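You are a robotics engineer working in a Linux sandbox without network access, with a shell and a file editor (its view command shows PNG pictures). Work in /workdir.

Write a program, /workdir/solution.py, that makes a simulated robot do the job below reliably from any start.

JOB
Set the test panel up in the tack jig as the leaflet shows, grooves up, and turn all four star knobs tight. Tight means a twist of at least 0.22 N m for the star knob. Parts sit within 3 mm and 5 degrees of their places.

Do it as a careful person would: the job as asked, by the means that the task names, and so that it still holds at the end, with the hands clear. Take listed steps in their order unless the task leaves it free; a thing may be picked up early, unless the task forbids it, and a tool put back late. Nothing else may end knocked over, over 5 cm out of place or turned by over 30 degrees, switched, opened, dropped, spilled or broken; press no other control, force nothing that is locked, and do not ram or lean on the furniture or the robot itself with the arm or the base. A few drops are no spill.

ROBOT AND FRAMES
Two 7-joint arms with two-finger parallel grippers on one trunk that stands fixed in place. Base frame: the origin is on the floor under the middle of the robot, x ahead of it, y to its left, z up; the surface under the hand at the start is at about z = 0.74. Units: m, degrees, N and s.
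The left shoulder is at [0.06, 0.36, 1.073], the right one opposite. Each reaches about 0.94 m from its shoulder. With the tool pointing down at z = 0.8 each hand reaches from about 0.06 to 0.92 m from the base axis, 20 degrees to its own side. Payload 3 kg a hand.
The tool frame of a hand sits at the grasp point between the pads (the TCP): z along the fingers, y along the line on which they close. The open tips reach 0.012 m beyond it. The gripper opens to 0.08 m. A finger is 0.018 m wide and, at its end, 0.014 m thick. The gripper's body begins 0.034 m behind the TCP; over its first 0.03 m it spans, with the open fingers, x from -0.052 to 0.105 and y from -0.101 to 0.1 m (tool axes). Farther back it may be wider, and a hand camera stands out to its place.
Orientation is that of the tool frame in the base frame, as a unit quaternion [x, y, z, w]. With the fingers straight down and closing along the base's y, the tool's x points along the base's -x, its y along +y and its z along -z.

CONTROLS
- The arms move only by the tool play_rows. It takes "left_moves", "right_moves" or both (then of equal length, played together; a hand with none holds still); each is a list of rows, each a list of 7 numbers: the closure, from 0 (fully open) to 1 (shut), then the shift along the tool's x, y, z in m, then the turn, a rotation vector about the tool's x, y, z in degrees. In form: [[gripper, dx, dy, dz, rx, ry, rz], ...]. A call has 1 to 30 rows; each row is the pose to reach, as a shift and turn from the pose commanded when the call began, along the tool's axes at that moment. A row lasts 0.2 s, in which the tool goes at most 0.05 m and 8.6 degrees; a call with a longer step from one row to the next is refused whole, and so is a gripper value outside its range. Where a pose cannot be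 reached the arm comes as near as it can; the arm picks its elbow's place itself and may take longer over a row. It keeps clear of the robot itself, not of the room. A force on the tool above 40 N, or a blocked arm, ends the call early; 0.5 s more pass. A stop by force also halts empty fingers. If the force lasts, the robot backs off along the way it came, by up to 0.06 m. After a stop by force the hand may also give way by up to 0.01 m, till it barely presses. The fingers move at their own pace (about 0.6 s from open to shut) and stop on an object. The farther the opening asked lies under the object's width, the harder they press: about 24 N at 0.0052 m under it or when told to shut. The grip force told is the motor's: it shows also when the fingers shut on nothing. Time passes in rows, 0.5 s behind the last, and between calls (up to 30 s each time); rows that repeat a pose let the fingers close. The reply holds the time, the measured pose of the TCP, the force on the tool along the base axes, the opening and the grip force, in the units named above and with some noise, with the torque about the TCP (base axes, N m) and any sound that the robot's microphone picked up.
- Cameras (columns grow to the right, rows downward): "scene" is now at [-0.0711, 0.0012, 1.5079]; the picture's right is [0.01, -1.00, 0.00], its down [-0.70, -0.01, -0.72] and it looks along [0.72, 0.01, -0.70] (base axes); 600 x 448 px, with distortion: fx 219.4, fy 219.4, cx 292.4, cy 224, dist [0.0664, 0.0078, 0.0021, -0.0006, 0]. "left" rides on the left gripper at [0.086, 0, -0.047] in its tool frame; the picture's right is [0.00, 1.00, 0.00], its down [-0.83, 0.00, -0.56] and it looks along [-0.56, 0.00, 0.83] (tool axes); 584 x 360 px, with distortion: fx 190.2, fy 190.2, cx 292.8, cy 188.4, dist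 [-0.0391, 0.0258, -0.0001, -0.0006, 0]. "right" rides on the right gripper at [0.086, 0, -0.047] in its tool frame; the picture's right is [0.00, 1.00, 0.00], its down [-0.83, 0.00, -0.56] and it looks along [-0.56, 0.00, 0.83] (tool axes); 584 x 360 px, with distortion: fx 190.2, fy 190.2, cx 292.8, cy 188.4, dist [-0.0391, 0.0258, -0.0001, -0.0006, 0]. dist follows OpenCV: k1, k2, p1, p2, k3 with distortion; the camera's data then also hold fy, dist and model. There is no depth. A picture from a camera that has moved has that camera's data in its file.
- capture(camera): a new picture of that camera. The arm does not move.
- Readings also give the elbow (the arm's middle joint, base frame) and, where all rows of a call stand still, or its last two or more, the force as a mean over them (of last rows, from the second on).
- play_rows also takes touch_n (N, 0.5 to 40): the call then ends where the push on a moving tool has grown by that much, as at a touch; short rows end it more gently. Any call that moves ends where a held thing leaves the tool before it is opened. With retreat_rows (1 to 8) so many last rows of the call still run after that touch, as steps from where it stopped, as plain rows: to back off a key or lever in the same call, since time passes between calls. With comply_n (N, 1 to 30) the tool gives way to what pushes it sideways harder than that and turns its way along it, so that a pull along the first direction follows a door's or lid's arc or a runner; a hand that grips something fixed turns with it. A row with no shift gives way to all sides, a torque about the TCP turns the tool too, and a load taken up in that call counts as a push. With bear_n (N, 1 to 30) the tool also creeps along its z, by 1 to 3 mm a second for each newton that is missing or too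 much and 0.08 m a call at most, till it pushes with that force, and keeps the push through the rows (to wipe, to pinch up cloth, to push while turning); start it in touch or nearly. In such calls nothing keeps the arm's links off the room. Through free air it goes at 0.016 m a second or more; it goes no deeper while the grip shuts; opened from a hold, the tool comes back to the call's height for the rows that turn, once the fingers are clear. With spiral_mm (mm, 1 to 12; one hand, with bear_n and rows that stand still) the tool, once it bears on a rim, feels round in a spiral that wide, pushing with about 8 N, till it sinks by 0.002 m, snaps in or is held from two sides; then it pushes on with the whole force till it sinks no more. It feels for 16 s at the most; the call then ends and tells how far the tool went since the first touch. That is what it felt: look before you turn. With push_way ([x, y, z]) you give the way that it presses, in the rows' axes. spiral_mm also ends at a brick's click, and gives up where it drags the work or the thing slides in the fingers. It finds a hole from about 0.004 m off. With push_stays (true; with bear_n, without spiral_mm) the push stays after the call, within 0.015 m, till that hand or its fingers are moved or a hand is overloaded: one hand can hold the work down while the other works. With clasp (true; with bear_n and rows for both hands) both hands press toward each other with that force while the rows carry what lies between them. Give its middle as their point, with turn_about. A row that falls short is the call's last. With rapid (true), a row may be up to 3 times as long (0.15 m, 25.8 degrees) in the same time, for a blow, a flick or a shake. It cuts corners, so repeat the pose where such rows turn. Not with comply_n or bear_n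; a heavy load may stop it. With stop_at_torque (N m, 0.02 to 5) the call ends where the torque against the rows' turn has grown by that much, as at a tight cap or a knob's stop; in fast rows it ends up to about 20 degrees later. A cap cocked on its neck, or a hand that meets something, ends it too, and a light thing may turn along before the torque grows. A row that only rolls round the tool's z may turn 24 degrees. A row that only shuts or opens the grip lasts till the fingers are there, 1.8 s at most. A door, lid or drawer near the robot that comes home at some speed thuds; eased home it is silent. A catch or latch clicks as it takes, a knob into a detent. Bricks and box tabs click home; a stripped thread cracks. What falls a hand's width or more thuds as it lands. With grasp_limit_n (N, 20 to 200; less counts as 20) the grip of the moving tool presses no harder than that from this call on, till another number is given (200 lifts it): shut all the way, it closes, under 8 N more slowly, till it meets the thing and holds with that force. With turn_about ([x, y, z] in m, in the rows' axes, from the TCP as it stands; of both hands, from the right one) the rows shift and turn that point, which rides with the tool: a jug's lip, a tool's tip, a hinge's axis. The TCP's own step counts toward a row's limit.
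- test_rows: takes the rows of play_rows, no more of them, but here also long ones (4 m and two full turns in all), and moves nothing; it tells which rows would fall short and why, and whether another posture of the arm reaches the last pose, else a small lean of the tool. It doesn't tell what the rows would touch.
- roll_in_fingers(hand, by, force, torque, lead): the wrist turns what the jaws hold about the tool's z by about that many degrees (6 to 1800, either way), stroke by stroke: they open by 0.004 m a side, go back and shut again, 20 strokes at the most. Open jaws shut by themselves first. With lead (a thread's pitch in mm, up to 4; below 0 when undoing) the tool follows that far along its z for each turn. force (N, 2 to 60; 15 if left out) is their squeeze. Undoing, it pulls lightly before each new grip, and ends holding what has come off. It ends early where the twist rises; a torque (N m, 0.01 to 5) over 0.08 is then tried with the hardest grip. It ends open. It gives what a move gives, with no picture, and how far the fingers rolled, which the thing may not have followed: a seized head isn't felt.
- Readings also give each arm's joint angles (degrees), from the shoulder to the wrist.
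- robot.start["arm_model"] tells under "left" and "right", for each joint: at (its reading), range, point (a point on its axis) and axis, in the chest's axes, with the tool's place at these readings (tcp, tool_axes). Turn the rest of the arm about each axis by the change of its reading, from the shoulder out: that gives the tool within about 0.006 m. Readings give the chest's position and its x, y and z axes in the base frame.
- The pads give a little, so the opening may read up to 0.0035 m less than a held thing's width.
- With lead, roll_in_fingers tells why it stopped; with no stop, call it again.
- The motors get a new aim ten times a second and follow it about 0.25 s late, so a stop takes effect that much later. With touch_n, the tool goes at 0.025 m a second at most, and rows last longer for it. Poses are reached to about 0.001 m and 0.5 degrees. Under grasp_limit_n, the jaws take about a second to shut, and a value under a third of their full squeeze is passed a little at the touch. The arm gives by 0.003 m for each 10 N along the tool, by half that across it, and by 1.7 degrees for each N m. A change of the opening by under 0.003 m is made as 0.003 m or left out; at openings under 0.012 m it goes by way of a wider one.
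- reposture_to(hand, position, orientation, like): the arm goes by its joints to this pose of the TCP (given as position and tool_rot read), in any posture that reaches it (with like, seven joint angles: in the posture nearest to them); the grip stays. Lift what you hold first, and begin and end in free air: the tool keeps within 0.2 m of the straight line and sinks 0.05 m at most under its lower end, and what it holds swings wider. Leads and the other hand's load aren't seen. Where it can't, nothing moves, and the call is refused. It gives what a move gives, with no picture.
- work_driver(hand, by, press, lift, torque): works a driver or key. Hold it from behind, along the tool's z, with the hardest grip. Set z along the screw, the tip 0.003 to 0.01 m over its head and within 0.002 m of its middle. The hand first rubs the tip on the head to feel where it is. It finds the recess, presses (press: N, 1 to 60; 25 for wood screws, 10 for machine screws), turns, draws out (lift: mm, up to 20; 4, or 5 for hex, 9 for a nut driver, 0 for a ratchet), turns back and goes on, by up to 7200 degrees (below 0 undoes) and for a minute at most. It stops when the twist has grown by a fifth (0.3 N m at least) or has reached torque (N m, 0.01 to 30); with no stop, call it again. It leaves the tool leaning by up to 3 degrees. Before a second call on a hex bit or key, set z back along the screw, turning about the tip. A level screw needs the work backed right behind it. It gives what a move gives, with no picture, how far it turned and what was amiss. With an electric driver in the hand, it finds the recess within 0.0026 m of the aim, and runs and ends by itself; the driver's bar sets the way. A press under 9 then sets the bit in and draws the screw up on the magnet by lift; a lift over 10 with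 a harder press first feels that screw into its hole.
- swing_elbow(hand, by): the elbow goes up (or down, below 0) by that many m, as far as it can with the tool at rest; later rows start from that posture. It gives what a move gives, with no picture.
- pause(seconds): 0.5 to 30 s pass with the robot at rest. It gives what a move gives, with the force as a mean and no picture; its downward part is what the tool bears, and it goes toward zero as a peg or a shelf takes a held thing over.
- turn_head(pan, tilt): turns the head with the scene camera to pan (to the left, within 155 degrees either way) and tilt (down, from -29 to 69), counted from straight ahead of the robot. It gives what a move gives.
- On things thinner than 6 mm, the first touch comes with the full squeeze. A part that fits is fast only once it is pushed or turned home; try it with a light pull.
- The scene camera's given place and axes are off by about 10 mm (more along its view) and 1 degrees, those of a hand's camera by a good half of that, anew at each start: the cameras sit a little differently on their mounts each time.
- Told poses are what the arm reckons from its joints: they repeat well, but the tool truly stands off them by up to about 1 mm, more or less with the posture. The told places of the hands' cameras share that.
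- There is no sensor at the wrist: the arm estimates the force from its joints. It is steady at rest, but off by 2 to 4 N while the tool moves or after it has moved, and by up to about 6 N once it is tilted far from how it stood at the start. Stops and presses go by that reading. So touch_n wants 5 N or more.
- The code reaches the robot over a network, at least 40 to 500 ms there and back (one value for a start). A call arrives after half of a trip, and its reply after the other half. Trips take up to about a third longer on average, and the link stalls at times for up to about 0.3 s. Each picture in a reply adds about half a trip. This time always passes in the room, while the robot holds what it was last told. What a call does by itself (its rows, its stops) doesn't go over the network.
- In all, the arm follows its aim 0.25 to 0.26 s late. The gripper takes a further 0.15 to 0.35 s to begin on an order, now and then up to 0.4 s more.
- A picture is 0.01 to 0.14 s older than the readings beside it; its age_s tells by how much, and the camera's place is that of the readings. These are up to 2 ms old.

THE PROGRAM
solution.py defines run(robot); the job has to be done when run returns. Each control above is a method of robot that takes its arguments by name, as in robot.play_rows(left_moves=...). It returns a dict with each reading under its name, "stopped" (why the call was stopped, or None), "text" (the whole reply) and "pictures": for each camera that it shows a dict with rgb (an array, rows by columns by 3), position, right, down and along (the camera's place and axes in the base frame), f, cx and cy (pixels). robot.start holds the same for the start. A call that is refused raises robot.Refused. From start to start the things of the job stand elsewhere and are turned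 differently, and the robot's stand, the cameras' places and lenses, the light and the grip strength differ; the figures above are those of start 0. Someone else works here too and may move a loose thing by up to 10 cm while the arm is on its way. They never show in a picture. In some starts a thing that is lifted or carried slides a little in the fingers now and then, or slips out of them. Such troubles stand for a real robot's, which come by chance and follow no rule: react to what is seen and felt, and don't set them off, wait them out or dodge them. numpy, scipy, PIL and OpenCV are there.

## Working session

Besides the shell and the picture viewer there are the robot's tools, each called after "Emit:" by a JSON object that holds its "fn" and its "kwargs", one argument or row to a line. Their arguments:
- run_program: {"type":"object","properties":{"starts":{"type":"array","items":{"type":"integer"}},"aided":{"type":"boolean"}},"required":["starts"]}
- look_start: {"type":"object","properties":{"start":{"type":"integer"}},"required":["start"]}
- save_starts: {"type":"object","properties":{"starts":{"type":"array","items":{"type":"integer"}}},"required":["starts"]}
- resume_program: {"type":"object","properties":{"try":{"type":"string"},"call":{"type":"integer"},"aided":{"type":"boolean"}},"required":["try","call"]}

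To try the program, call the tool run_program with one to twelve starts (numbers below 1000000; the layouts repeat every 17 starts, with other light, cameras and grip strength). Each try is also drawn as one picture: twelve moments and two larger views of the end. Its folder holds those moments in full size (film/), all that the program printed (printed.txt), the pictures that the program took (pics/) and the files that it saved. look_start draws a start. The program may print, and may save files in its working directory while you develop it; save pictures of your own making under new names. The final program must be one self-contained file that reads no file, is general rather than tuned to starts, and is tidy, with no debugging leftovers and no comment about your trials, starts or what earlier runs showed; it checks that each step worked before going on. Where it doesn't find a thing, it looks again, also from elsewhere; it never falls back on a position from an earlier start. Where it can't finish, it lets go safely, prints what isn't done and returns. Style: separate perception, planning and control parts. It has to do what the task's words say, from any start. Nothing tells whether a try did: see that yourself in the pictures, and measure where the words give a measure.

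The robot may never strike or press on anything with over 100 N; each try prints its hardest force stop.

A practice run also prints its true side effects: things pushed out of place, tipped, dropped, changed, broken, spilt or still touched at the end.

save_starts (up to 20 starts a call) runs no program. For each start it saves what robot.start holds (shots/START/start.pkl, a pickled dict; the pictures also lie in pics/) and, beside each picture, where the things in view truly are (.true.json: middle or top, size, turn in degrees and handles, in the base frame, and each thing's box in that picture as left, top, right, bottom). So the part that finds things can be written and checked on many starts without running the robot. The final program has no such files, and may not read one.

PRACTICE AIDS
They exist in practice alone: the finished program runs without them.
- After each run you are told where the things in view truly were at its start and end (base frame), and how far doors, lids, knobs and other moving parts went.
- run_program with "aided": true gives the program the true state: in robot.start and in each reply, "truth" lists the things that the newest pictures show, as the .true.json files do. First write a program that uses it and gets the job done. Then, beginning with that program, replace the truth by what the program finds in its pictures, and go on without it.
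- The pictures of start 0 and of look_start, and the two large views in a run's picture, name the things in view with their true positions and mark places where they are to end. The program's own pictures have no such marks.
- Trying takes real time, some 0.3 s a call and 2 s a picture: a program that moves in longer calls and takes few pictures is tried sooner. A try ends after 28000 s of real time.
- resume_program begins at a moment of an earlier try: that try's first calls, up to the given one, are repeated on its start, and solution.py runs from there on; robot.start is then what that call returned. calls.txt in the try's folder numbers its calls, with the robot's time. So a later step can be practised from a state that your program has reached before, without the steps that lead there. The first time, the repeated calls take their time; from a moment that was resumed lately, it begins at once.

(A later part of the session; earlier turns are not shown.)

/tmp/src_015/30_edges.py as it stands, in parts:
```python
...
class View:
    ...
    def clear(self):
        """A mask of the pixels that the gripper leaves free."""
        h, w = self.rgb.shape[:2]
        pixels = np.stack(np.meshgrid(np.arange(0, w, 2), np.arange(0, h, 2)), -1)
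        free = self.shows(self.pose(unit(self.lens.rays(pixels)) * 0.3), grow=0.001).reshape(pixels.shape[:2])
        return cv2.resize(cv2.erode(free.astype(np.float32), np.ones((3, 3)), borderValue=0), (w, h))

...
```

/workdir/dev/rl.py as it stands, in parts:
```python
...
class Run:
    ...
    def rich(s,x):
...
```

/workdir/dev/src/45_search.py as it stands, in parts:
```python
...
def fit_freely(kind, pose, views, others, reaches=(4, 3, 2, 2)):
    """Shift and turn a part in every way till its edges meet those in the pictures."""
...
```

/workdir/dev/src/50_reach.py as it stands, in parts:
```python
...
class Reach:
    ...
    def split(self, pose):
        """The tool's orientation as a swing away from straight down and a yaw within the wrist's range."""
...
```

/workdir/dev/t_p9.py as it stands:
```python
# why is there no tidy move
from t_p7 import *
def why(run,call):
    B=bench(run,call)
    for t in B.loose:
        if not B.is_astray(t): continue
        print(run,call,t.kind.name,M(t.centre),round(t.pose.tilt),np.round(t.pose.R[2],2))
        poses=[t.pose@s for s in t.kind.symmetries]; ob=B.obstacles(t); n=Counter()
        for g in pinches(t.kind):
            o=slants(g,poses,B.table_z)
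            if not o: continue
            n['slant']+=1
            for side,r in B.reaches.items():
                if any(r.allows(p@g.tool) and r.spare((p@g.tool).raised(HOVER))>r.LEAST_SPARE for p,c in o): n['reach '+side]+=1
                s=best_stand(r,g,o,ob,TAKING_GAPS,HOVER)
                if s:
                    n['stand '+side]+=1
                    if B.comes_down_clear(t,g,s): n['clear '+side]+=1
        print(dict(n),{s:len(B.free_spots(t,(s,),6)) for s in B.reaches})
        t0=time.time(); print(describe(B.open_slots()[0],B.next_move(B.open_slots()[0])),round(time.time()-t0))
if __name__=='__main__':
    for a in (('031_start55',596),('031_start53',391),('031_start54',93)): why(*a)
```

```bash
cd /workdir/dev; cat src/47_held.py src/20_models.py; cat x_dev.py; cat t_sit.py; cat hdr.py
```

```text
# ======================================================================
# Perception: a part between the pads (its pose is in the tool's frame)
# ======================================================================

LEAST_SLIDE = 0.002


def slide_ways(view):
    """In the tool's frame: the way down along the pads, the way across them and the level way along them."""
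    down = unit((-UP @ view.tool.R) * (1, 0, 1))
    return np.array([down, (0, 1, 0), np.cross(down, (0, 1, 0))])


def side_edges(model, facing_upper, facing_lower):
    return top_edges(model, facing_upper, facing_lower) & (np.abs(model.tangents[:, 1]) >= 0.9)


def end_edges(model, facing_upper, facing_lower):
    return top_edges(model, facing_upper, facing_lower) & (np.abs(model.tangents[:, 1]) < 0.9)


def held_edges(kind, pose, view, others, reach):
    """The edges found along the sides and at the end of a long part's top; copper's end shows best by its colour."""
    sides, end = (EdgeSet(view, kind.model, pose, others, choose) for choose in (side_edges, end_edges))
    return sides.search(reach, floor=2.0), end.search_colour(reach, kind.colour) if kind is BACKING else end.search(reach, floor=2.0)


def end_shows(thing, view, others):
    """Whether the end of a long part is where it should be, as far as the picture takes it in."""
    _, end = held_edges(thing.kind, thing.pose, view, others, 7)
    return len(end.index) < 4 or end.weight.mean() > 0.65


def fit_held(kind, held, view, others, slide, along, swing):
    """Slide and swing a long part from this guess till its edges meet those in the picture: (merit, pose, slide)."""
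    ways, start, x = slide_ways(view), np.array([slide * MM, 0, along * MM, np.radians(swing), 0]), np.zeros(5)

    def moved(v):
        v = v + start
        return Pose(v[:3] @ ways, Rotation.from_rotvec(v[3] * ways[1] + v[4] * ways[0]).as_matrix()) @ held

    spread = (0.0015 if slide else 0.0005, 0.0008, 0.003, 0.05 if swing else 0.003, 0.008)
    for reach in (6, 4, 3, 2):
        sets = held_edges(kind, view.tool @ moved(x), view, others, reach)
        x, _ = robust_fit(lambda v: np.concatenate([e.misfit(view.tool @ moved(v)) for e in sets]),
                          0.3 * np.concatenate([e.weight for e in sets]), x, spread, max(reach / 4, 0.5), 2)
    sides, end = (e.weight @ np.exp(-0.5 * (e.offset / 0.8) ** 2) / (len(e.index) + 1)
                  for e in held_edges(kind, view.tool @ moved(x), view, others, 2.5))
    merit = 0.7 * sides + 0.3 * end - 0.06 * (slide != 0) - 0.08 * (swing != 0) - 0.015 * abs(x[2] / MM + along)
    return merit, moved(x), x[0] + start[0]


def find_held(kind, held, view, known, table_z):
    """The pose of a part that may have slid down between the pads; a slide smaller than one picture can tell is left out."""
    ways = slide_ways(view)
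    if kind.is_long and (view.tool @ held).tilt < 20:
        starts = [(0, along, 0) for along in (0, -2, 2)] + [(slide, 0, 0) for slide in (3, 6, 9, 12)]
        starts += [(slide, 0, swing) for slide in (0, 4) for swing in (-6, 6)]
        others = [thing.body for thing in known]
        merit, seen, slide = max((fit_held(kind, held, view, others, *start) for start in starts), key=lambda fit: fit[0])
        note('  slide', M(slide), round(merit, 2))
    else:
        moves = MM * np.array(list(itertools.product(np.arange(-2, 14, 0.5), (-0.8, -0.4, 0, 0.4, 0.8), [0])))
        R = np.tile(view.tool.R @ held.R, (len(moves), 1, 1))
        merit, most = Evidence(view, kind, known, table_z).support(R, view.tool(held.p + moves @ ways), 1.5, 96)
        slide = moves[(merit / (most.mean() + 1) - 5 * np.minimum(np.abs(moves).sum(1), 0.008)).argmax(), 0]
        note('  slide', M(slide))
        seen = held.shifted(ways[0] * slide)
    return seen.shifted(-ways[0] * slide * (slide < LEAST_SLIDE))
# ======================================================================
# What the things are like
# ======================================================================
# The jig's frame lies in the middle of the plate's top, x across the planks and y along them.
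# A part's frame lies in the middle of its foot, with the axes it has in the jig.

MM = 0.001
SIGNS = (-1, 1)
PLATE_THICKNESS = 0.020
STUD_X, STUD_Y, STUD_TOP = 0.0615, 0.100, 0.075
HOLE_X, HOLE_Y = 0.0845, 0.050
RACK_FLOOR = 0.004


def mm(*values):
    return np.array(values, float) * MM


def jig_model():
    solids = [box(mm(-110, 110), mm(-140, 140), (-PLATE_THICKNESS, 0), "plate")]
    holes = []
    for a in SIGNS:
        solids.append(box(a * mm(58, 70), mm(-75, 75), mm(0, 15), "rail"))
        solids.append(box(mm(-40.5, 40.5), a * mm(111.5, 116.5), mm(0, 5), "frame"))
        solids.append(box(mm(-40.5, 40.5), a * mm(75.5, 80.5), mm(0, 5), "frame"))
        solids.append(box(mm(-8.5, 8.5), a * mm(80.5, 111.5), mm(0, 5), "frame"))
        for b in SIGNS:
            solids.append(box(b * mm(35.5, 40.5), a * mm(80.5, 111.5), mm(0, 5), "frame"))
            solids.append(box(b * mm(36.5, 40.5), a * mm(50, 75.5), mm(0, 5), "frame"))
            solids.append(box(b * mm(13.5, 17.5), a * mm(50, 75.5), mm(0, 5), "frame"))
            stud = [(0.004, 0), (0.004, STUD_TOP - MM), (0.003, STUD_TOP)]
            solids.append(lathe(stud, (b * STUD_X, a * STUD_Y), 12, "stud"))
            holes.append((b * HOLE_X, a * HOLE_Y, 0, 0.008, 1))
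    return Model(solids, holes)


def backing_model():
    return Model([box(mm(-9, 9), mm(-75, 75), mm(0, 15))])


def tab_model():
    halves = [extrusion(mm((0, 0), (s * 13, 0), (s * 13, 37), (s * 2.5, 37), (0, 34.5)), 0.015) for s in SIGNS]
    return Model(halves, spacing=0.002)


def middle_model():
    deck = mm((-22, 11), (22, 11), (22, 20), (20, 22), (-20, 22), (-22, 20))
    return Model([box(mm(-27, 27), mm(-80, 80), mm(0, 11)), extrusion(deck, 0.080)])


def sill_model():
    deck = mm((-25, 11), (25, 11), (25, 22), (-23, 22), (-25, 20))
    return Model([box(mm(-20, 25), mm(-80, 80), mm(0, 11)), extrusion(deck, 0.080),
                  box(mm(3, 25), mm(-80, 80), mm(22, 38))])


def pin_model():
    return Model([lathe(mm((6.5, 0), (7.5, 1), (7.5, 16))), lathe(mm((11, 16), (11, 48.8), (8.8, 51)))], spacing=0.002)


def clamp_model():
    holes = [(0, s * STUD_Y, z, 0.0047, facing) for s in SIGNS for z, facing in ((0.012, 1), (0, -1))]
    return Model([box(mm(-11, 11), mm(-115, 115), mm(0, 12))], holes)


def knob_model():
    lobe = mm((0, 0), (12.6, -7.25), (18.6, -3.0), (20, -1.2), (20, 1.2), (18.6, 3.0), (12.6, 7.25))
    corners = np.array([(x * k, y * k, z) for x, y in lobe for k, z in ((1, 0.012), (1, 0.0248), (0.94, 0.026))])
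    lobes = [Convex(corners @ turn(UP, angle).T) for angle in range(0, 360, 60)]
    return Model(lobes + [lathe(mm((9, 0), (9, 12)), tag="hub")], spacing=0.002)


def rack_model():
    return Model([box(mm(-20, 20), mm(-100, 100), mm(0, 20))])


@lru_cache(maxsize=None)
def gripper_model(opening, whole=True):
    """The hand in its tool frame, at this opening; whole, it includes its camera and the wrist."""
    half = opening / 2
    solids = [Convex([mm(s * x, t * 103, z) for s in SIGNS for t in SIGNS for x, z in ((20, -34), (30, -100))], "body"),
              box(mm(-53, -28), mm(-16, 16), mm(-80, -44), "body")]
    if whole:
        housing = ((74, -57), (94, -46), (108, -66), (88, -80))
        solids.append(Convex([mm(x, t * 15, z) for t in SIGNS for x, z in housing], "body"))
        solids.append(lathe(mm((48, -100), (80, -200)), sides=8, tag="body"))
    for s in SIGNS:
        solids.append(box(mm(-9, 9), (s * half, s * (half + 0.0145)), mm(-7, 12), "finger"))
        shank = ((5, -5), (14.5, -5), (27, -22), (27, -34), (8, -34))
        solids.append(Convex([(x, s * (half + y * MM), z * MM) for x in mm(-10.5, 10.5) for y, z in shank], "finger"))
    return Model(solids, spacing=0.004)


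@dataclass(eq=False)
class Kind:
    """A sort of part: its shape and colour, and the turn about its z that leaves it looking the same."""
    name: str
    model: Model
    colour: str
    period: float

    @cached_property
    def height(self):
        return self.model.corners[:, 2].max()

    @cached_property
    def half(self):
        return self.model.corners[:, :2].max(0)

    @cached_property
    def middle(self):
        return np.array([0, 0, self.height / 2])

    @cached_property
    def is_long(self):
        return self.model.corners[:, 1].max() > 0.05

    @cached_property
    def symmetries(self):
        return [Pose.flat(0, 0, 0, angle) for angle in np.arange(0, 360, self.period)]

    @cached_property
    def rests(self):
        """The poses in which the part lies still on a level top at z = 0, with its middle over the origin."""
        poses, centroid = [], self.model.skin[0].mean(0)
        for axis in {"run-off tab": "xy", "stop pin": "x", "star knob": "x"}.get(self.name, "y"):
            turns = Rotation.from_euler(axis, np.arange(360)[:, None], degrees=True).as_matrix()
            heights = -((self.model.corners - centroid) @ turns[:, 2].T).min(0)
            for angle in np.flatnonzero(heights == minimum_filter1d(heights, 25, mode="wrap")):
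                pose = Pose(UP * heights[angle] - turns[angle] @ centroid, turns[angle])
                if not any((pose @ s).R[2] @ other.R[2] > 0.99 for other in poses for s in self.symmetries):
                    poses.append(pose)
        return poses

    def levelled(self, pose, share=1.0):
        """The pose, turned about the part's middle by this share of the way to the nearest of its rests."""
        up = max((pose.R @ (rest @ symmetry).R[2] for rest in self.rests for symmetry in self.symmetries), key=lambda up: up[2])
        return pose.turned(np.cross(up, UP), share * np.degrees(np.arccos(min(up[2], 1))), pose(self.middle))


JIG = Kind("jig", jig_model(), "dark", 180)
BACKING = Kind("backing bar", backing_model(), "copper", 180)
TAB = Kind("run-off tab", tab_model(), "metal", 180)
MIDDLE = Kind("middle plank", middle_model(), "metal", 180)
SILL = Kind("sill plank", sill_model(), "metal", 360)
PIN = Kind("stop pin", pin_model(), "metal", 18)
CLAMP = Kind("clamp bar", clamp_model(), "blue", 180)
KNOB = Kind("star knob", knob_model(), "black", 60)
RACK = Kind("pin rack", rack_model(), "yellow", 180)
# ---- development harness
import pickle,time,traceback,os
KINDS={k.name:k for k in (BACKING,TAB,MIDDLE,SILL,PIN,CLAMP,KNOB,RACK,JIG)}
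LOG=[]; VIEWS=[]; LINES=[]; CALLS=[0]; TRUTH=[None]
def plain(x):
    if isinstance(x,Pose): return ('Pose',x.p.copy(),x.R.copy())
    if isinstance(x,Kind): return ('Kind',x.name)
    if isinstance(x,Model): return ('Model',[k.name for k in KINDS.values() if k.model is x][0])
    if isinstance(x,Thing): return ('Thing',x.kind.name,plain(x.pose),x.score,x.sure)
    if isinstance(x,View): return ('View',x.number)
    if isinstance(x,(list,tuple)): return [plain(y) for y in x]
    if isinstance(x,dict): return {(k.name if hasattr(k,'name') else k):plain(v) for k,v in x.items()}
    if isinstance(x,(int,float,str,np.ndarray,np.generic,type(None))): return x
    return None
def rich(x):
    if isinstance(x,tuple):
        if x[0]=='Pose': return Pose(x[1],x[2])
        if x[0]=='Kind': return KINDS[x[1]]
        if x[0]=='Thing': return Thing(KINDS[x[1]],rich(x[2]),*x[3:])
    if isinstance(x,list): return [rich(y) for y in x]
    if isinstance(x,dict): return {k:rich(v) for k,v in x.items()}
    return x
def note(*a):
    LINES.append(f'[{CALLS[0]}] '+' '.join(str(x) for x in a)); open('notes.txt','a').write(LINES[-1]+'\n')
def M(v): return np.round(np.asarray(v)*1000,1).tolist()
def D(pose): return f"{M(pose.p)} {np.round(Rotation.from_matrix(pose.R).as_rotvec(degrees=True),1).tolist()}"
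_init=View.__init__
def _view_init(self,picture,camera=None,opening=0.08):
    _init(self,picture,camera,opening); self.number=len(VIEWS); VIEWS.append((dict(picture),camera,opening,CALLS[0]))
View.__init__=_view_init
DEPTH=[0]
def traced(f):
    def g(*a,**k):
        args=plain(a); DEPTH[0]+=1
        try: r=f(*a,**k)
        finally: DEPTH[0]-=1
        if not DEPTH[0]: LOG.append((f.__name__,CALLS[0],args,plain(k),plain(r),TRUTH[0]))
        return r
    return g
for _n in ('fit_upright','find_held','fit_jig','find_parts','calibrate','refit','identify','end_shows','best_fit'):
    if _n in globals(): globals()[_n]=traced(globals()[_n])
class Spy:
    def __init__(s,r): s.r=r; s.start=r.start; s.Refused=r.Refused
    def __getattr__(s,n):
        def call(**k):
            CALLS[0]+=1; rep=getattr(s.r,n)(**k)
            if rep.get('truth'): TRUTH[0]=rep['truth']
            if n=='test_rows': open('trace.txt','a').write(f'[{CALLS[0]}] test {rep.get("text")}\n')
            elif n!='capture':
                sd='left' if 'left_moves' in k or k.get('hand')=='left' else 'right'
                o={a:b for a,b in k.items() if 'moves' not in a}
                snd=[l for l in rep.get('text','').split('\n') if 'ound' in l or 'heard' in l]
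                open('trace.txt','a').write(f"[{CALLS[0]}] t={rep['time_s']} {n} {sd} n={len(k.get(sd+'_moves',[]))} {o} p={M(rep[sd+'_position'])} F={rep[sd+'_force']} T={rep[sd+'_torque']} open={rep[sd+'_opening']} grip={rep[sd+'_grip_force']} j={[round(x) for x in rep[sd+'_joint angles']]} stop={rep.get('stopped')} {snd}\n")
            if 'time_s' in rep: CLOCK[0]=rep['time_s']
            return rep
        return call
def truth_near(kind,pose):
    best=None
    for t in TRUTH[0] or []:
        if t['name']==kind.name:
            d=np.array(t['centre'])-pose(kind.middle)
            if best is None or np.linalg.norm(d)<np.linalg.norm(best[0]): best=(d,t)
    return f"true {M(best[0])} yaw {wrap(best[1]['yaw']+90-pose.yaw,min(kind.period,180)):.1f} tilt {best[1]['tilt']}" if best else ''
def snapshot(J):
    B=J.scout.bench; C=J.crew
    d=plain(dict(cams={s:(a.camera.told,a.camera.error,a.camera.table_tone) for s,a in C.arms.items()},jig_for=J.scout.jig_for,jig=B.jig.pose,loose=B.loose,missing=B.missing,
        fitted=[(B.slots.index(s),t) for s,t in B.fitted.items()],busy=list(C.busy),outline=B.outline,easy={s:list(a.easy_posture) for s,a in C.arms.items()},failed={s:a.reach.failed for s,a in C.arms.items()}))
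    d['start']={k:C.arms['left'].robot.start[k] for k in('chest position','arm_model')}
    SNAPS[CALLS[0]]=d; pickle.dump(SNAPS,open('snaps.pkl','wb'))
SNAPS={}; CLOCK=[0]
def restore(robot,path,call):
    d=pickle.load(open(path,'rb'))[call]; CALLS[0]=call
    robot.start={**d.pop('start'),**robot.start}
    d=rich(d); J=Job(robot); C=J.crew
    for s,a in C.arms.items():
        a.camera=HandCamera(d['cams'][s][0]); a.camera.error,a.camera.table_tone=d['cams'][s][1:]; a.easy_posture=d['easy'][s]; a.reach.failed=d['failed'][s]
    J.scout.jig_for=d['jig_for']; C.busy=set(d['busy']); B=C.bench=J.scout.bench=Bench({s:a.reach for s,a in C.arms.items()},d['jig'],d['outline']); B.loose=d['loose']; B.missing=d['missing']
    for i,t in d['fitted']: B.fitted[B.slots[i]]=t
    return J
def lean_of(T): return round(np.degrees(np.arcsin(np.clip(T.R[2,0],-1,1))))
def describe(J,slot,m):
    snapshot(J); t=f't={CLOCK[0]:.0f}'
    if m is None: return f'NO MOVE {slot} {t}'
    if isinstance(m,Drag): return f'DRAG {m.thing.kind.name} {M(m.thing.pose.p)} {M(m.shifts[-1])} lean {lean_of(m.press.tool)} {t}'
    if m.slot: return f'FIT {slot} {m.side} {m.cost:.1f} {M(m.grip.tool.p)} lean {lean_of(m.grip.tool)} {t}'
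    return f'MOVE {m.thing.kind.name} {m.side} {m.cost:.1f} {M(m.thing.centre)} tilt {m.take.part.tilt:.0f}>{m.leave.part.tilt:.0f} lean {lean_of(m.take.tool)}>{lean_of(m.leave.tool)} w {M(m.grip.width)} to {M(m.leave.part.p)} {t}'
def dump():
    cams={id(c):(plain(c.told),c.error,c.table_tone) for p,c,o,n in VIEWS if c}
    pickle.dump((LOG,[(p,cams.get(id(c)),o,n) for p,c,o,n in VIEWS]),open('log.pkl','wb'))
def harness(body):
    def run(robot):
        try: body(Spy(robot))
        except Exception: note(traceback.format_exc()); print(traceback.format_exc().strip().split("\n")[-1])
        dump()
    return run

_run=run
run=harness(_run)
import glob,re,collections,numpy as np
rows=collections.defaultdict(list)
for f in sorted(glob.glob('/workdir/runs/0[23]*_start*/notes.txt')):
    for l in open(f):
        m=re.match(r'\[(\d+)\]\s+sits the (?:far |near )?(?:left |right )?(\S+) \S+ (\d) ([\d.]+) \[(.*?)\] \[(.*?)\] true \[(.*?)\] yaw \S+ tilt (\d+)',l)
        if m:
            t=np.array(eval(m.group(7))); tilt=int(m.group(8)); k=m.group(2)
            if np.linalg.norm(t)>40: continue
            good=np.linalg.norm(t)<3.2 and (tilt<2 or k=='clamp' and tilt==180)
            rows[k,min(int(m.group(3)),2),good].append((float(m.group(4)),round(float(np.linalg.norm(eval(m.group(5)))),1),tilt,f.split('/')[3],m.group(1)))
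for k,v in sorted(rows.items()):
    v.sort()
    if k[2]: print(k,len(v),np.percentile([r[0] for r in v],[0,2,10,50]).round(2),'off',max(r[1] for r in v))
    else: print(k,len(v),[r for r in v if r[0]>.3 and r[1]<3][-4:])
print()
for k,v in sorted(rows.items()):
    if k[2]:
        for r in v:
            if (r[0]<=.4 or r[1]>=2.7) and k[1]>1: print(k[0],r)
import itertools
from collections import Counter
from contextlib import contextmanager, suppress
from dataclasses import dataclass, replace
from functools import cached_property, lru_cache

import cv2
import numpy as np
from scipy.ndimage import minimum_filter1d
from scipy.spatial import ConvexHull
from scipy.spatial.transform import Rotation
```

```bash
cd /workdir/dev; cat nv.sh tv.sh odd.sh rl.py; ./nv.sh 037_start62 95 125 200; cat t_p10.py | head -40
```

```text
#!/bin/bash
# nv.sh RUN from to : notes, compact
f=$(ls -d /workdir/runs/$1*|head -1)
awk -v a=${2:-0} -v b=${3:-99999} '{n=substr($1,2)+0; if($1~/^\[/&&n>=a&&n<=b)print}' $f/notes.txt | sed 's/, /,/g; s/\.0\b//g; s/-0\b\([],]\)/0\1/g; s/  */ /g; s/ tilt 0//; s/ open.*//' | cut -c1-${4:-150}
#!/bin/bash
f=$(ls -d /workdir/runs/$1*|head -1)
awk -v a=${2:-0} -v b=${3:-99999} '{n=substr($1,2)+0; if(n>=a&&n<=b)print}' $f/trace.txt | sed "s/, /,/g; s/play_rows //; s/'push_way': [^]]*\]//; s/ T=[^]]*\]//; s/ stop=/ /; s/None \[\]//; s/stopped in row//; s/the force on the tool changed.*/touch/; s/{} //; s/ hand)/)/" | cut -c1-${4:-190}
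#!/bin/bash
# odd.sh RUNGLOB : anything unusual in the notes
for f in /workdir/runs/$1; do echo "== $(basename $f)"; grep -E "SETBACK|firm|spiral|felt|NO MOVE|search|closer|MOVE.*tilt [1-9]|Trace|Error" $f/notes.txt | sed 's/, /,/g; s/\.0\b//g; s/  */ /g; s/ tilt 0$//; s/ yaw [-0-9.]*//' | cut -c1-${2:-120}; done
from lib import *
KINDS={k.name:k for k in (BACKING,TAB,MIDDLE,SILL,PIN,CLAMP,KNOB,RACK,JIG)}
class Run:
    def __init__(s,name):
        s.dir=glob.glob(f'/workdir/runs/{name}*')[0]; s.log,s.raw=pickle.load(open(s.dir+'/log.pkl','rb')); s.cams={}; s.v={}
    def view(s,i):
        if i not in s.v:
            p,c,o,n=s.raw[i]; cam=None
            if c:
                key=tuple(c[1])
                if key not in s.cams: s.cams[key]=HandCamera(Pose(c[0][1],c[0][2])); s.cams[key].error=c[1]; s.cams[key].table_tone=c[2]
                cam=s.cams[key]
            s.v[i]=View(p,cam,o); s.v[i].call=n
        return s.v[i]
    def at(s,call): return s.view([i for i,r in enumerate(s.raw) if r[3]<=call][-1])
    def rich(s,x):
        if isinstance(x,tuple):
            if x[0]=='Pose': return Pose(x[1],x[2])
            if x[0]=='Kind': return KINDS[x[1]]
            if x[0]=='Model': return KINDS[x[1]].model
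            if x[0]=='Thing': return Thing(KINDS[x[1]],s.rich(x[2]),*x[3:])
            if x[0]=='View': return s.view(x[1])
        if isinstance(x,list): return [s.rich(y) for y in x]
        if isinstance(x,dict): return {k:s.rich(v) for k,v in x.items()}
        return x
    def calls(s,name): return [(n,s.rich(a),s.rich(k),s.rich(r),t) for f,n,a,k,r,t in s.log if f==name]
def M(v): return np.round(np.asarray(v)*1000,1).tolist()
def D(pose): return f"{M(pose.p)} {np.round(Rotation.from_matrix(pose.R).as_rotvec(degrees=True),1).tolist()}"
def around(view,pts,m=25):
    u=view.project(pts); h,w=view.rgb.shape[:2]
    return (*np.clip(u.min(0)-m,0,(w,h)),*np.clip(u.max(0)+m,0,(w,h)))
[96] slide -2
[96] held [0,0,0] [0,0,0] true [-5.6,-1.8,-9.1] yaw -0.2 tilt 10
[98] lower [0.7,-1.9,11.9] [-1.3 -1.1 2.9]
[99] firm [1.9,-2.1,11.6] [ 0.1 -0.9 1.6]
[100] spiral [2.7,-2.4,10.8] [-0.7 3. 8.3] 
[102] slide 10
[102] held [-1.8,0,9.8] [0,0,0] true [-5.9,-1.1,2.5] yaw 0.4 tilt 12
[104] lower [0.3,-0.1,1.7] [0.9 3.1 0.8]
[105] firm [0.1,-0.2,1.6] [ 0.8 4.1 10.4]
[106] spiral [1.9,2.6,1.7] [-3.2 0.3 9.9] 
[109] sits the far left run-off tab 1 0.49 [2.2,0.3,0] [0,0,-1.1] true [-1,0,2.5] yaw 0 tilt 14
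[117] sits the far left run-off tab 4 0.47 [2.6,0.6,0] [0,0,0] true [-1,0,2.5] yaw 0 tilt 14
[117] FIT the near left run-off tab left 0 [0.6,0,35.4] lean 10 t=291
[120] sight 0.74 [-0.1,-0.9,0] [0,0,-0.3] true [0.8,-1.4,0.2] yaw 0.5
from t_p9 import *
for a in sys.argv[1:]:
    r,c=a.split(':'); why(r,int(c))
```

```bash
cd /workdir/dev; cat src/60_arm.py; cat src/40_finding.py | sed -n 1,140p
```

```text
# ======================================================================
# Control: the arms
# ======================================================================

NOMINAL_TABLE_Z = 0.74


class Setback(Exception):
    """A step didn't work out and has to be planned anew."""


class Arm:
    """Plays tool paths, given as poses in the base frame, and keeps the latest readings."""

    def __init__(self, robot, side):
        self.robot, self.side, self.reach = robot, side, Reach(robot.start, side)
        self.camera = None
        self.load, self.held = None, None
        self.read(robot.start)
        self.aim = self.pose
        self.closure = 1 - min(self.opening / MAX_OPENING, 1.0)
        self.easy_posture = robot.start[side + "_joint angles"]

    def read(self, reply):
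        """Take in a reply. `load` is the part in the hand, and `held` is its pose in the tool's frame."""
        self.pose = reading_pose(reply, self.side)
        self.force = np.array(reply[self.side + "_force"], float)
        self.torque = np.array(reply[self.side + "_torque"], float)
        self.opening = float(reply[self.side + "_opening"])
        self.is_wound_up = np.abs(reply[self.side + "_joint angles"][:3]).max() > 75
        self.stopped = reply.get("stopped") or ""
        if self.load:
            self.load.pose = self.pose @ self.held
            if self.opening < 0.006 or "left the tool" in self.stopped:
                name, self.load, self.aim = self.load.kind.name, None, self.pose
                raise Setback(f"the {name} slipped out of the fingers")

    def call(self, control, **arguments):
        try:
            reply = getattr(self.robot, control)(**arguments)
        except self.robot.Refused as refusal:
            raise Setback(f"the {self.side} arm refused a move: {refusal}") from None
        self.read(reply)
        return reply

    def first_look(self, table_z):
        """A picture at rest, which also tells where the camera is said to sit and what the table top looks like."""
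        picture = self.robot.capture(camera=self.side)["pictures"][self.side]
        self.camera = HandCamera(self.pose.inv() @ camera_pose(picture))
        view = View(picture, self.camera, self.opening)
        spots = np.stack(np.meshgrid(np.arange(0.58, 0.92, 0.01), np.arange(-0.5, 0.5, 0.01), [table_z]), -1).reshape(-1, 3)
        self.camera.table_tone = np.median(view.sample(view.project(spots[view.shows(spots)]), view.tone), axis=0)
        return view

    def look(self):
        picture = self.robot.capture(camera=self.side)["pictures"][self.side]
        return View(picture, self.camera, self.opening)

    def play(self, poses, free=True, **options):
        """Go through the poses, one to a row; tells whether all rows ran. Not free, the tool may be touching something."""
        poses = list(poses)
        while poses:
            count = 1
            while count < min(len(poses), 30) and self.aim.angle_to(poses[count]) < 150:
                count += 1
            steps = [self.aim.inv() @ pose for pose in poses[:count]]
            rows = [[self.closure, *step.p.tolist(), *Rotation.from_matrix(step.R).as_rotvec(degrees=True).tolist()]
                    for step in steps]
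            self.call("play_rows", **{self.side + "_moves": rows}, **options)
            self.aim, poses = poses[count - 1], poses[count:]
            astray = np.linalg.norm(self.aim.p - self.pose.p) > (0.005 if free and not poses else 0.012)
            if self.stopped or astray or self.aim.angle_to(self.pose) > 4:
                self.aim = self.pose
                return False
            if free:
                self.aim = self.aim.toward(self.pose, 0.3)
        return True

    def move(self, *goals, step=0.04, rest=1, **options):
        """Go to each goal in turn along straight lines, and rest at the last."""
        poses, start = [], self.aim
        for goal in goals:
            poses += self.reach.between(start, goal, step)
            start = goal
        return self.play(poses + [start] * rest, **options)

    def rise(self, by, rest=0):
        self.move(self.reach.drawn_in(self.aim.raised(by), self.reach.LEAST_SPARE - 0.002), step=0.02, rest=rest)

    def lower(self, tool, force=7, beyond=0.004):
        """Go down to the tool pose, or a little beyond, till something is touched; gives how far above it that was."""
        self.move(tool.raised(-beyond), step=0.003, rest=0, touch_n=force, free=False)
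        return self.pose.p[2] - tool.p[2]

    def press(self, poses, force, **options):
        """Go through the poses while bearing down with this force."""
        self.play(poses, free=False, bear_n=force, push_way=(-UP @ self.aim.R).tolist(), **options)
        self.aim = self.pose

    def intend_opening(self, opening):
        """Have the fingers go to this opening during the next move."""
        self.closure = float(np.clip(1 - opening / MAX_OPENING, 0, 1))

    def set_opening(self, opening):
        self.intend_opening(opening)
        self.play([self.aim] * 2)

    def let_go(self, opening):
        self.load, self.aim = None, self.pose
        self.set_opening(opening)
        self.rise(0.06, rest=2)

    def roll(self, degrees, **options):
        """Turn what is between the fingers stroke by stroke; gives the degrees rolled, and ends with the fingers open."""
        reply = self.call("roll_in_fingers", hand=self.side, by=min(degrees, 1800), force=15, **options)
        self.aim = self.pose
        self.intend_opening(self.opening)
        return abs(reply.get("fingers rolled") or 0.0)

    def unwind(self, pose):
        """Go to a pose in free air by the joints, into a posture like the one at the start."""
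        self.call("reposture_to", hand=self.side, position=pose.p.tolist(),
                  orientation=Rotation.from_matrix(pose.R).as_quat().tolist(), like=list(self.easy_posture))
        self.aim = self.pose


class Crew:
    """The two arms over the bench: one works while the other waits aside."""

    def __init__(self, robot):
        self.arms = {side: Arm(robot, side) for side in ("left", "right")}
        self.busy = set(self.arms)
        self.bench = None

    def use(self, side):
        """The arm on this side, with the other one out of its way."""
        for other in self.busy - {side}:
            self.park(self.arms[other])
        self.busy.add(side)
        return self.arms[side]

    @staticmethod
    def waiting_pose(arm):
        return hand_pose((0.64, arm.reach.sign * 0.54, NOMINAL_TABLE_Z + 0.19))

    def park(self, arm):
        arm.intend_opening(MAX_OPENING)
        self.travel(arm, self.waiting_pose(arm))
        if arm.is_wound_up:
            arm.unwind(self.waiting_pose(arm).raised(0.04))
        self.busy.discard(arm.side)

    def travel(self, arm, goal):
        """Up, over whatever lies in the way, and down to the goal. A load is carried low and gently."""
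        for attempt in range(2 if arm.load else 3):
            if attempt == 2:
                arm.rise(max(NOMINAL_TABLE_Z + 0.27 - arm.pose.p[2], 0.01), rest=2)
                arm.unwind(self.waiting_pose(arm).raised(0.04))
            if arm.move(*self.way(arm, goal, 0.02 * (attempt > 0)), goal, step=0.025 if arm.load else 0.04, rest=2):
                return
            note('  SHORT', arm.stopped, M(goal.p - arm.pose.p), round(goal.angle_to(arm.pose)))
        arm.reach.failed.append(goal)
        raise Setback(f"the {arm.side} arm didn't get where it was to go")

    def way(self, arm, goal, extra):
        """Waypoints that keep the hand and its load clear of all that is known, and well clear while something is missing."""
        if not self.bench:
            return []
        bench, body = self.bench, gripper_model(round(arm.opening, 2)).cloud[::3]
        if not arm.load:
            return bench.obstacles().route(arm.reach, arm.aim, goal, body, extra + (0.055 if bench.missing else 0.02))
        body = np.vstack([body[body[:, 2] > -0.11], arm.held(arm.load.kind.model.cloud[::2])])
        detours = bench.detours(arm.load.kind, arm.aim.p, goal.p)
        return bench.obstacles(arm.load).route(arm.reach, arm.aim, goal, body, extra + 0.012, detours, bench.peril)

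    def picture_from(self, arm, pose):
        self.travel(arm, pose)
        return arm.look()

    def pictures_from(self, arm, poses):
        """Pictures from those of the poses that the arm gets to."""
        views = []
        for pose in poses:
            with suppress(Setback):
                views.append(self.picture_from(arm, pose))
        return views
# ======================================================================
# Perception: finding the jig and the parts
# ======================================================================

@dataclass(eq=False)
class Thing:
    """A part at a pose, how well pictures showed it there, and whether that was from close by and several sides."""
    kind: Kind
    pose: Pose
    score: float = 0.0
    sure: bool = False

    @property
    def body(self):
        return self.kind.model, self.pose

    @property
    def centre(self):
        return self.pose(self.kind.middle)

    @property
    def is_upright(self):
        return self.pose.tilt < 3

    def distance_to(self, pose):
        """How far the part would have to move at any point to be at this pose, or at one that looks the same."""
        corners = self.kind.model.corners
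        return min(np.linalg.norm((self.pose @ symmetry)(corners) - pose(corners), axis=1).max() for symmetry in self.kind.symmetries)


class TopView:
    """Several pictures laid over each other as one map of a level plane."""

    CELL = 0.0025

    def __init__(self, views, low, high):
        self.views = views
        xs, ys = (np.arange(low[k], high[k], self.CELL) for k in (0, 1))
        self.cells = np.stack(np.meshgrid(xs, ys, indexing="ij"), -1)

    def layer(self, colour, z):
        """The share of this colour in each cell at height z; near and steep views count most, unseen cells are 0.4."""
        points = np.dstack([self.cells, np.full(self.cells.shape[:2], z)]).astype(np.float32)
        total, weight = 0.4e-4, 1e-4
        for view in self.views:
            way = view.pose.p - points
            fineness = ramp(way[..., 2] / np.linalg.norm(way, axis=-1) ** 3, 1.5, 40)
            share, clear = np.moveaxis(view.sample(view.project(points), np.dstack([view.colours[colour], view.clear])), -1, 0)
            total, weight = total + fineness * clear * share, weight + fineness * clear
        return (total / weight).astype(np.float32)

    def table_outline(self, z):
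        """The convex outline of the table top."""
        mask = cv2.morphologyEx((self.layer("table", z) > 0.6).astype(np.uint8), cv2.MORPH_OPEN, np.ones((7, 7)))
        _, labels, stats, _ = cv2.connectedComponentsWithStats(mask)
        large = np.isin(labels, 1 + np.flatnonzero(stats[1:, 4] > 0.2 * stats[1:, 4].max()))
        return cv2.convexHull(self.cells[large].astype(np.float32))

    def within(self, pose, half):
        return (np.abs((self.cells - pose.p[:2]) @ pose.R[:2, :2]) < half).all(-1)

    def rectangles(self, colour, z, half, yaws, count, taken=(), least=0.3):
        """The best level poses for a rectangle of this colour and half size, clear of the taken things."""
        share = self.layer(colour, z)
        for thing in taken:
            share[self.within(thing.pose, thing.kind.half + 0.002)] = 0
        reach = int((np.hypot(*half) + 0.012) / self.CELL)
        grid = np.stack(np.meshgrid(*[np.arange(-reach, reach + 1) * self.CELL] * 2, indexing="ij"), -1)
        best, best_yaw = np.full(share.shape, -1.0), np.zeros(share.shape)
        for yaw in yaws:
            beyond = (np.abs(grid @ turn(UP, yaw)[:2, :2]) - half).max(-1)
            inside, ring = ramp(beyond, 0.001, -0.001), ramp(np.abs(beyond - 0.006), 0.005, 0.003)
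            score = cv2.filter2D(share, -1, (inside / inside.sum() - ring / ring.sum()).astype(np.float32))
            best_yaw[score > best] = yaw
            best = np.maximum(best, score)
        found = []
        while len(found) < count and best.max() > least:
            cell = np.unravel_index(best.argmax(), best.shape)
            found.append(Pose.flat(*self.cells[cell], z, best_yaw[cell]))
            best[self.within(found[-1], np.array(half) * 1.4 + 0.004)] = -1
        return found


def nudged(pose, v):
    """The pose shifted by v[0:3] and turned about the vertical by v[3] radians."""
    return Pose(pose.p + v[:3], turn(UP, np.degrees(v[3])) @ pose.R)


def jig_edges(model, facing_upper, facing_lower):
    fittings = np.isin(model.tags, ("frame", "rail", "hole"))
    return (model.upper[:, 2] > 0.99) & (fittings | ((model.tags == "plate") & (facing_lower < 0)))


JIG_POLARITY = np.where(JIG.model.tags == "plate", 0, 1)


def find_jig(views, table_z):
    """The rough pose of the jig: the dark rectangle of its plate."""
    z = table_z + PLATE_THICKNESS
    top = TopView(views, (0.35, -0.5), (1.1, 0.5))
    found = top.rectangles(JIG.colour, z, (0.110, 0.140), np.arange(-45, 46, 3), 1, least=0.35)
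    return found[0] if found else None


def plate_edges(model, facing_upper, facing_lower):
    return model.tags == "plate"


def fit_mount(views, jig):
    """Fit the jig's pose and the camera's mounting error: first by the plate's dark outline, then by all edges."""
    camera, x = views[0].camera, np.zeros(10)
    camera.error = x[4:]
    for reach in (30, 20, 14, 9, 7, 5, 4, 3, 2, 2):
        if reach > 10:
            sets = [EdgeSet(view, JIG.model, nudged(jig, x), (), plate_edges, True).search_colour(reach, JIG.colour) for view in views]
            spread = [0.05, 0.05, 0.003, 0.2] + [0.01] * 6
        else:
            sets = [EdgeSet(view, JIG.model, nudged(jig, x), (), jig_edges).search(reach, JIG_POLARITY) for view in views]
            spread = [0.05, 0.05, 0.01, 0.2] + [0.01] * 3 + [0.02] * 3

        def misfit(v):
            return np.concatenate([e.misfit(nudged(jig, v), e.view.told @ Pose.twist(v[4:])) for e in sets])

        x, _ = robust_fit(misfit, np.concatenate([e.weight for e in sets]), x, spread, max(reach / 4, 0.5))
        camera.error = x[4:]
    return nudged(jig, x), np.concatenate([e.matched() for e in sets]).mean()


def calibrate(views, rough):
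    """The jig's pose, with the camera's mounting error set so that all the pictures agree on it; None if they don't."""
    for shift in mm((0, 0, 0), (12, 0, 0), (-12, 0, 0), (0, 12, 0), (0, -12, 0), (0, 0, 12), (0, 0, -12)):
        jig, agreement = fit_mount(views, rough.shifted(shift))
        if agreement > 0.88:
            return jig
    return None


def top_edges(model, facing_upper, facing_lower):
    return model.upper[:, 2] > 0.6
```

```bash
cd /workdir/dev; cat lib.py | head -30; cat > t_perch.py <<'EOF'
from rl import *
import sys
for name in sys.argv[1:]:
  for d in sorted(glob.glob(f'/workdir/runs/{name}*')):
    r=Run(d.split('/')[-1]); out=[]
    for f,n,a,k,res,t in r.log:
        if f=='fit_upright' and a[0][1]=='run-off tab' and len(a[2])>1 and len(a)>4 and a[4] is False:
            a=r.rich(a); res=r.rich(res)
            kind,place,views,others=a[:4]
            pose=fit_freely(kind,place,views,others,(6,4,3,2,2))
            rise=(pose(kind.model.corners)-place(kind.model.corners))[:,2].max()
            tt=[x for x in (t or []) if x['name']==kind.name and np.linalg.norm(np.array(x['centre'])-place(kind.middle))<.012]
            out.append(f"{n}:{res.score:.2f}/{rise*1000:.1f}/{pose.tilt:.0f}"+(f"(T{tt[0]['tilt']})" if tt and tt[0]['tilt']>1 else ''))
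            r.v.clear()
    print(d.split('/')[-1],' '.join(out),flush=True)
EOF
time python t_perch.py 037_
```

```text
import glob,pickle,json,os
_here=os.path.dirname(os.path.abspath(__file__))
exec(open(_here+'/hdr.py').read())
for _f in sorted(glob.glob(_here+'/src/*.py')): exec(compile(open(_f).read(),_f,'exec'))
def note(*a): pass
TOLD=Pose((0.0857,0,-0.0471),np.array([[0,-0.8264,-0.5631],[1,0,0],[0,-0.5631,0.8264]]))
_u,_s,_v=np.linalg.svd(TOLD.R);TOLD.R=_u@_v
def draw(view,sets=(),scale=3,crop=None,gain=1.3,flip=True,pts=()):
    im=cv2.resize(np.clip(view.rgb*gain,0,255).astype(np.uint8),None,fx=scale,fy=scale,interpolation=cv2.INTER_CUBIC)
    f=lambda p:tuple(np.round((p+0.5)*scale-0.5).astype(int))
    for e in sets:
        for k,p in enumerate(e.pixels):
            ok=hasattr(e,'offset') and e.weight[k]>0.1 and abs(e.offset[k])<1
            cv2.circle(im,f(p),1,(0,255,0) if ok else (255,0,0),-1)
    for p in pts: cv2.circle(im,f(p),1,(0,255,255),-1)
    if crop is not None:
        x0,y0,x1,y1=[int(c*scale) for c in crop]; im=im[max(y0,0):y1,max(x0,0):x1]
    return np.ascontiguousarray(im[::-1,::-1] if flip else im)
def save(ims,cols=2,name='m'):
    h=max(i.shape[0] for i in ims);w=max(i.shape[1] for i in ims)
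    ims=[cv2.copyMakeBorder(i,0,h-i.shape[0],0,w-i.shape[1],0) for i in ims]
    while len(ims)%cols: ims.append(0*ims[0])
    cv2.imwrite(f'/workdir/v/{name}.png',np.vstack([np.hstack(ims[i:i+cols]) for i in range(0,len(ims),cols)])[:,:,::-1])
def overlay(view,things,scale=2,flip=True,crop=None,label=True):
    im=cv2.resize(view.rgb,None,fx=scale,fy=scale,interpolation=cv2.INTER_CUBIC)
    txt=[]
    for t in things:
        e=EdgeSet(view,t.kind.model,t.pose)
        for p in e.pixels: cv2.circle(im,tuple(np.round((p+.5)*scale-.5).astype(int)),0 if scale<3 else 1,(0,255,0),-1)
        if len(e.pixels) and label: txt.append((e.pixels.mean(0)*scale,f'{t.kind.name[:4]}{t.score:.2f}'))
037_start62 117:0.47/2.9/7(T14) 377:0.54/0.4/1 512:0.39/0.1/1(T14) 512:0.64/0.3/1 512:0.82/-0.5/2 528:0.73/0.9/1 528:0.71/0.1/1 528:0.79/0.6/1 528:0.68/1.0/3 549:0.68/-0.1/0 568:0.71/-0.1/1 584:0.73/0.5/0 584:0.71/0.3/1 584:0.75/0.5/1 600:0.72/0.8/1 600:0.71/0.4/1 600:0.76/0.5/1 616:0.72/0.5/1 616:0.68/0.1/1 616:0.74/0.3/1
037_start63 102:0.69/0.1/1 595:0.82/0.3/1 595:0.82/0.3/2 595:0.82/0.2/1 595:0.82/0.3/1 605:0.66/0.2/1 605:0.69/0.7/3 605:0.68/0.4/1 605:0.68/0.4/0
037_start64 627:0.76/-0.1/1 627:0.84/-0.1/1 627:0.71/0.6/2 627:0.75/1.0/2 637:0.68/0.5/1 637:0.75/0.8/1 637:0.67/0.8/1 637:0.71/1.0/1
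037_start65 256:0.85/0.3/0 628:0.82/0.5/2 628:0.89/0.2/1 628:0.77/0.3/1 628:0.77/0.5/1 638:0.77/0.8/2 638:0.81/1.3/2 638:0.65/1.1/2 638:0.75/0.6/0
037_start66 234:0.78/-0.5/1 234:0.77/-0.4/1 629:0.75/-0.6/0 629:0.87/-0.3/0 629:0.75/0.7/2 629:0.76/1.1/3 639:0.74/0.4/1 639:0.81/0.7/2 639:0.74/-0.1/1 639:0.77/0.0/0
037_start67 611:0.73/0.4/1 611:0.84/0.7/2 611:0.70/0.5/1 611:0.72/0.5/1 621:0.75/1.6/3 621:0.81/1.6/3 621:0.69/0.5/1 621:0.78/0.9/1
037_start68 649:0.77/-0.2/1 649:0.83/0.3/1 649:0.75/0.0/0 649:0.75/0.4/1 659:0.59/0.7/2 659:0.68/1.1/2 659:0.64/0.8/2 659:0.67/1.0/2
037_start69 601:0.78/0.6/0 601:0.83/0.6/1 601:0.75/0.4/0 601:0.75/0.5/0 611:0.74/0.6/1 611:0.74/1.1/2 611:0.66/0.3/1 611:0.76/0.4/1
037_start70 661:0.72/0.6/2 661:0.82/0.4/1 661:0.62/0.6/2 661:0.66/0.9/1 671:0.62/0.5/1 671:0.72/1.0/2 671:0.59/0.3/0 671:0.66/0.8/1
037_start71 701:0.80/0.4/1 701:0.89/0.3/1 701:0.81/0.5/1 701:0.84/0.8/2 711:0.80/0.7/2 711:0.81/0.5/2 711:0.73/0.4/1 711:0.80/0.6/1
real	0m7.117s
user	0m6.789s
sys	0m0.430s
```

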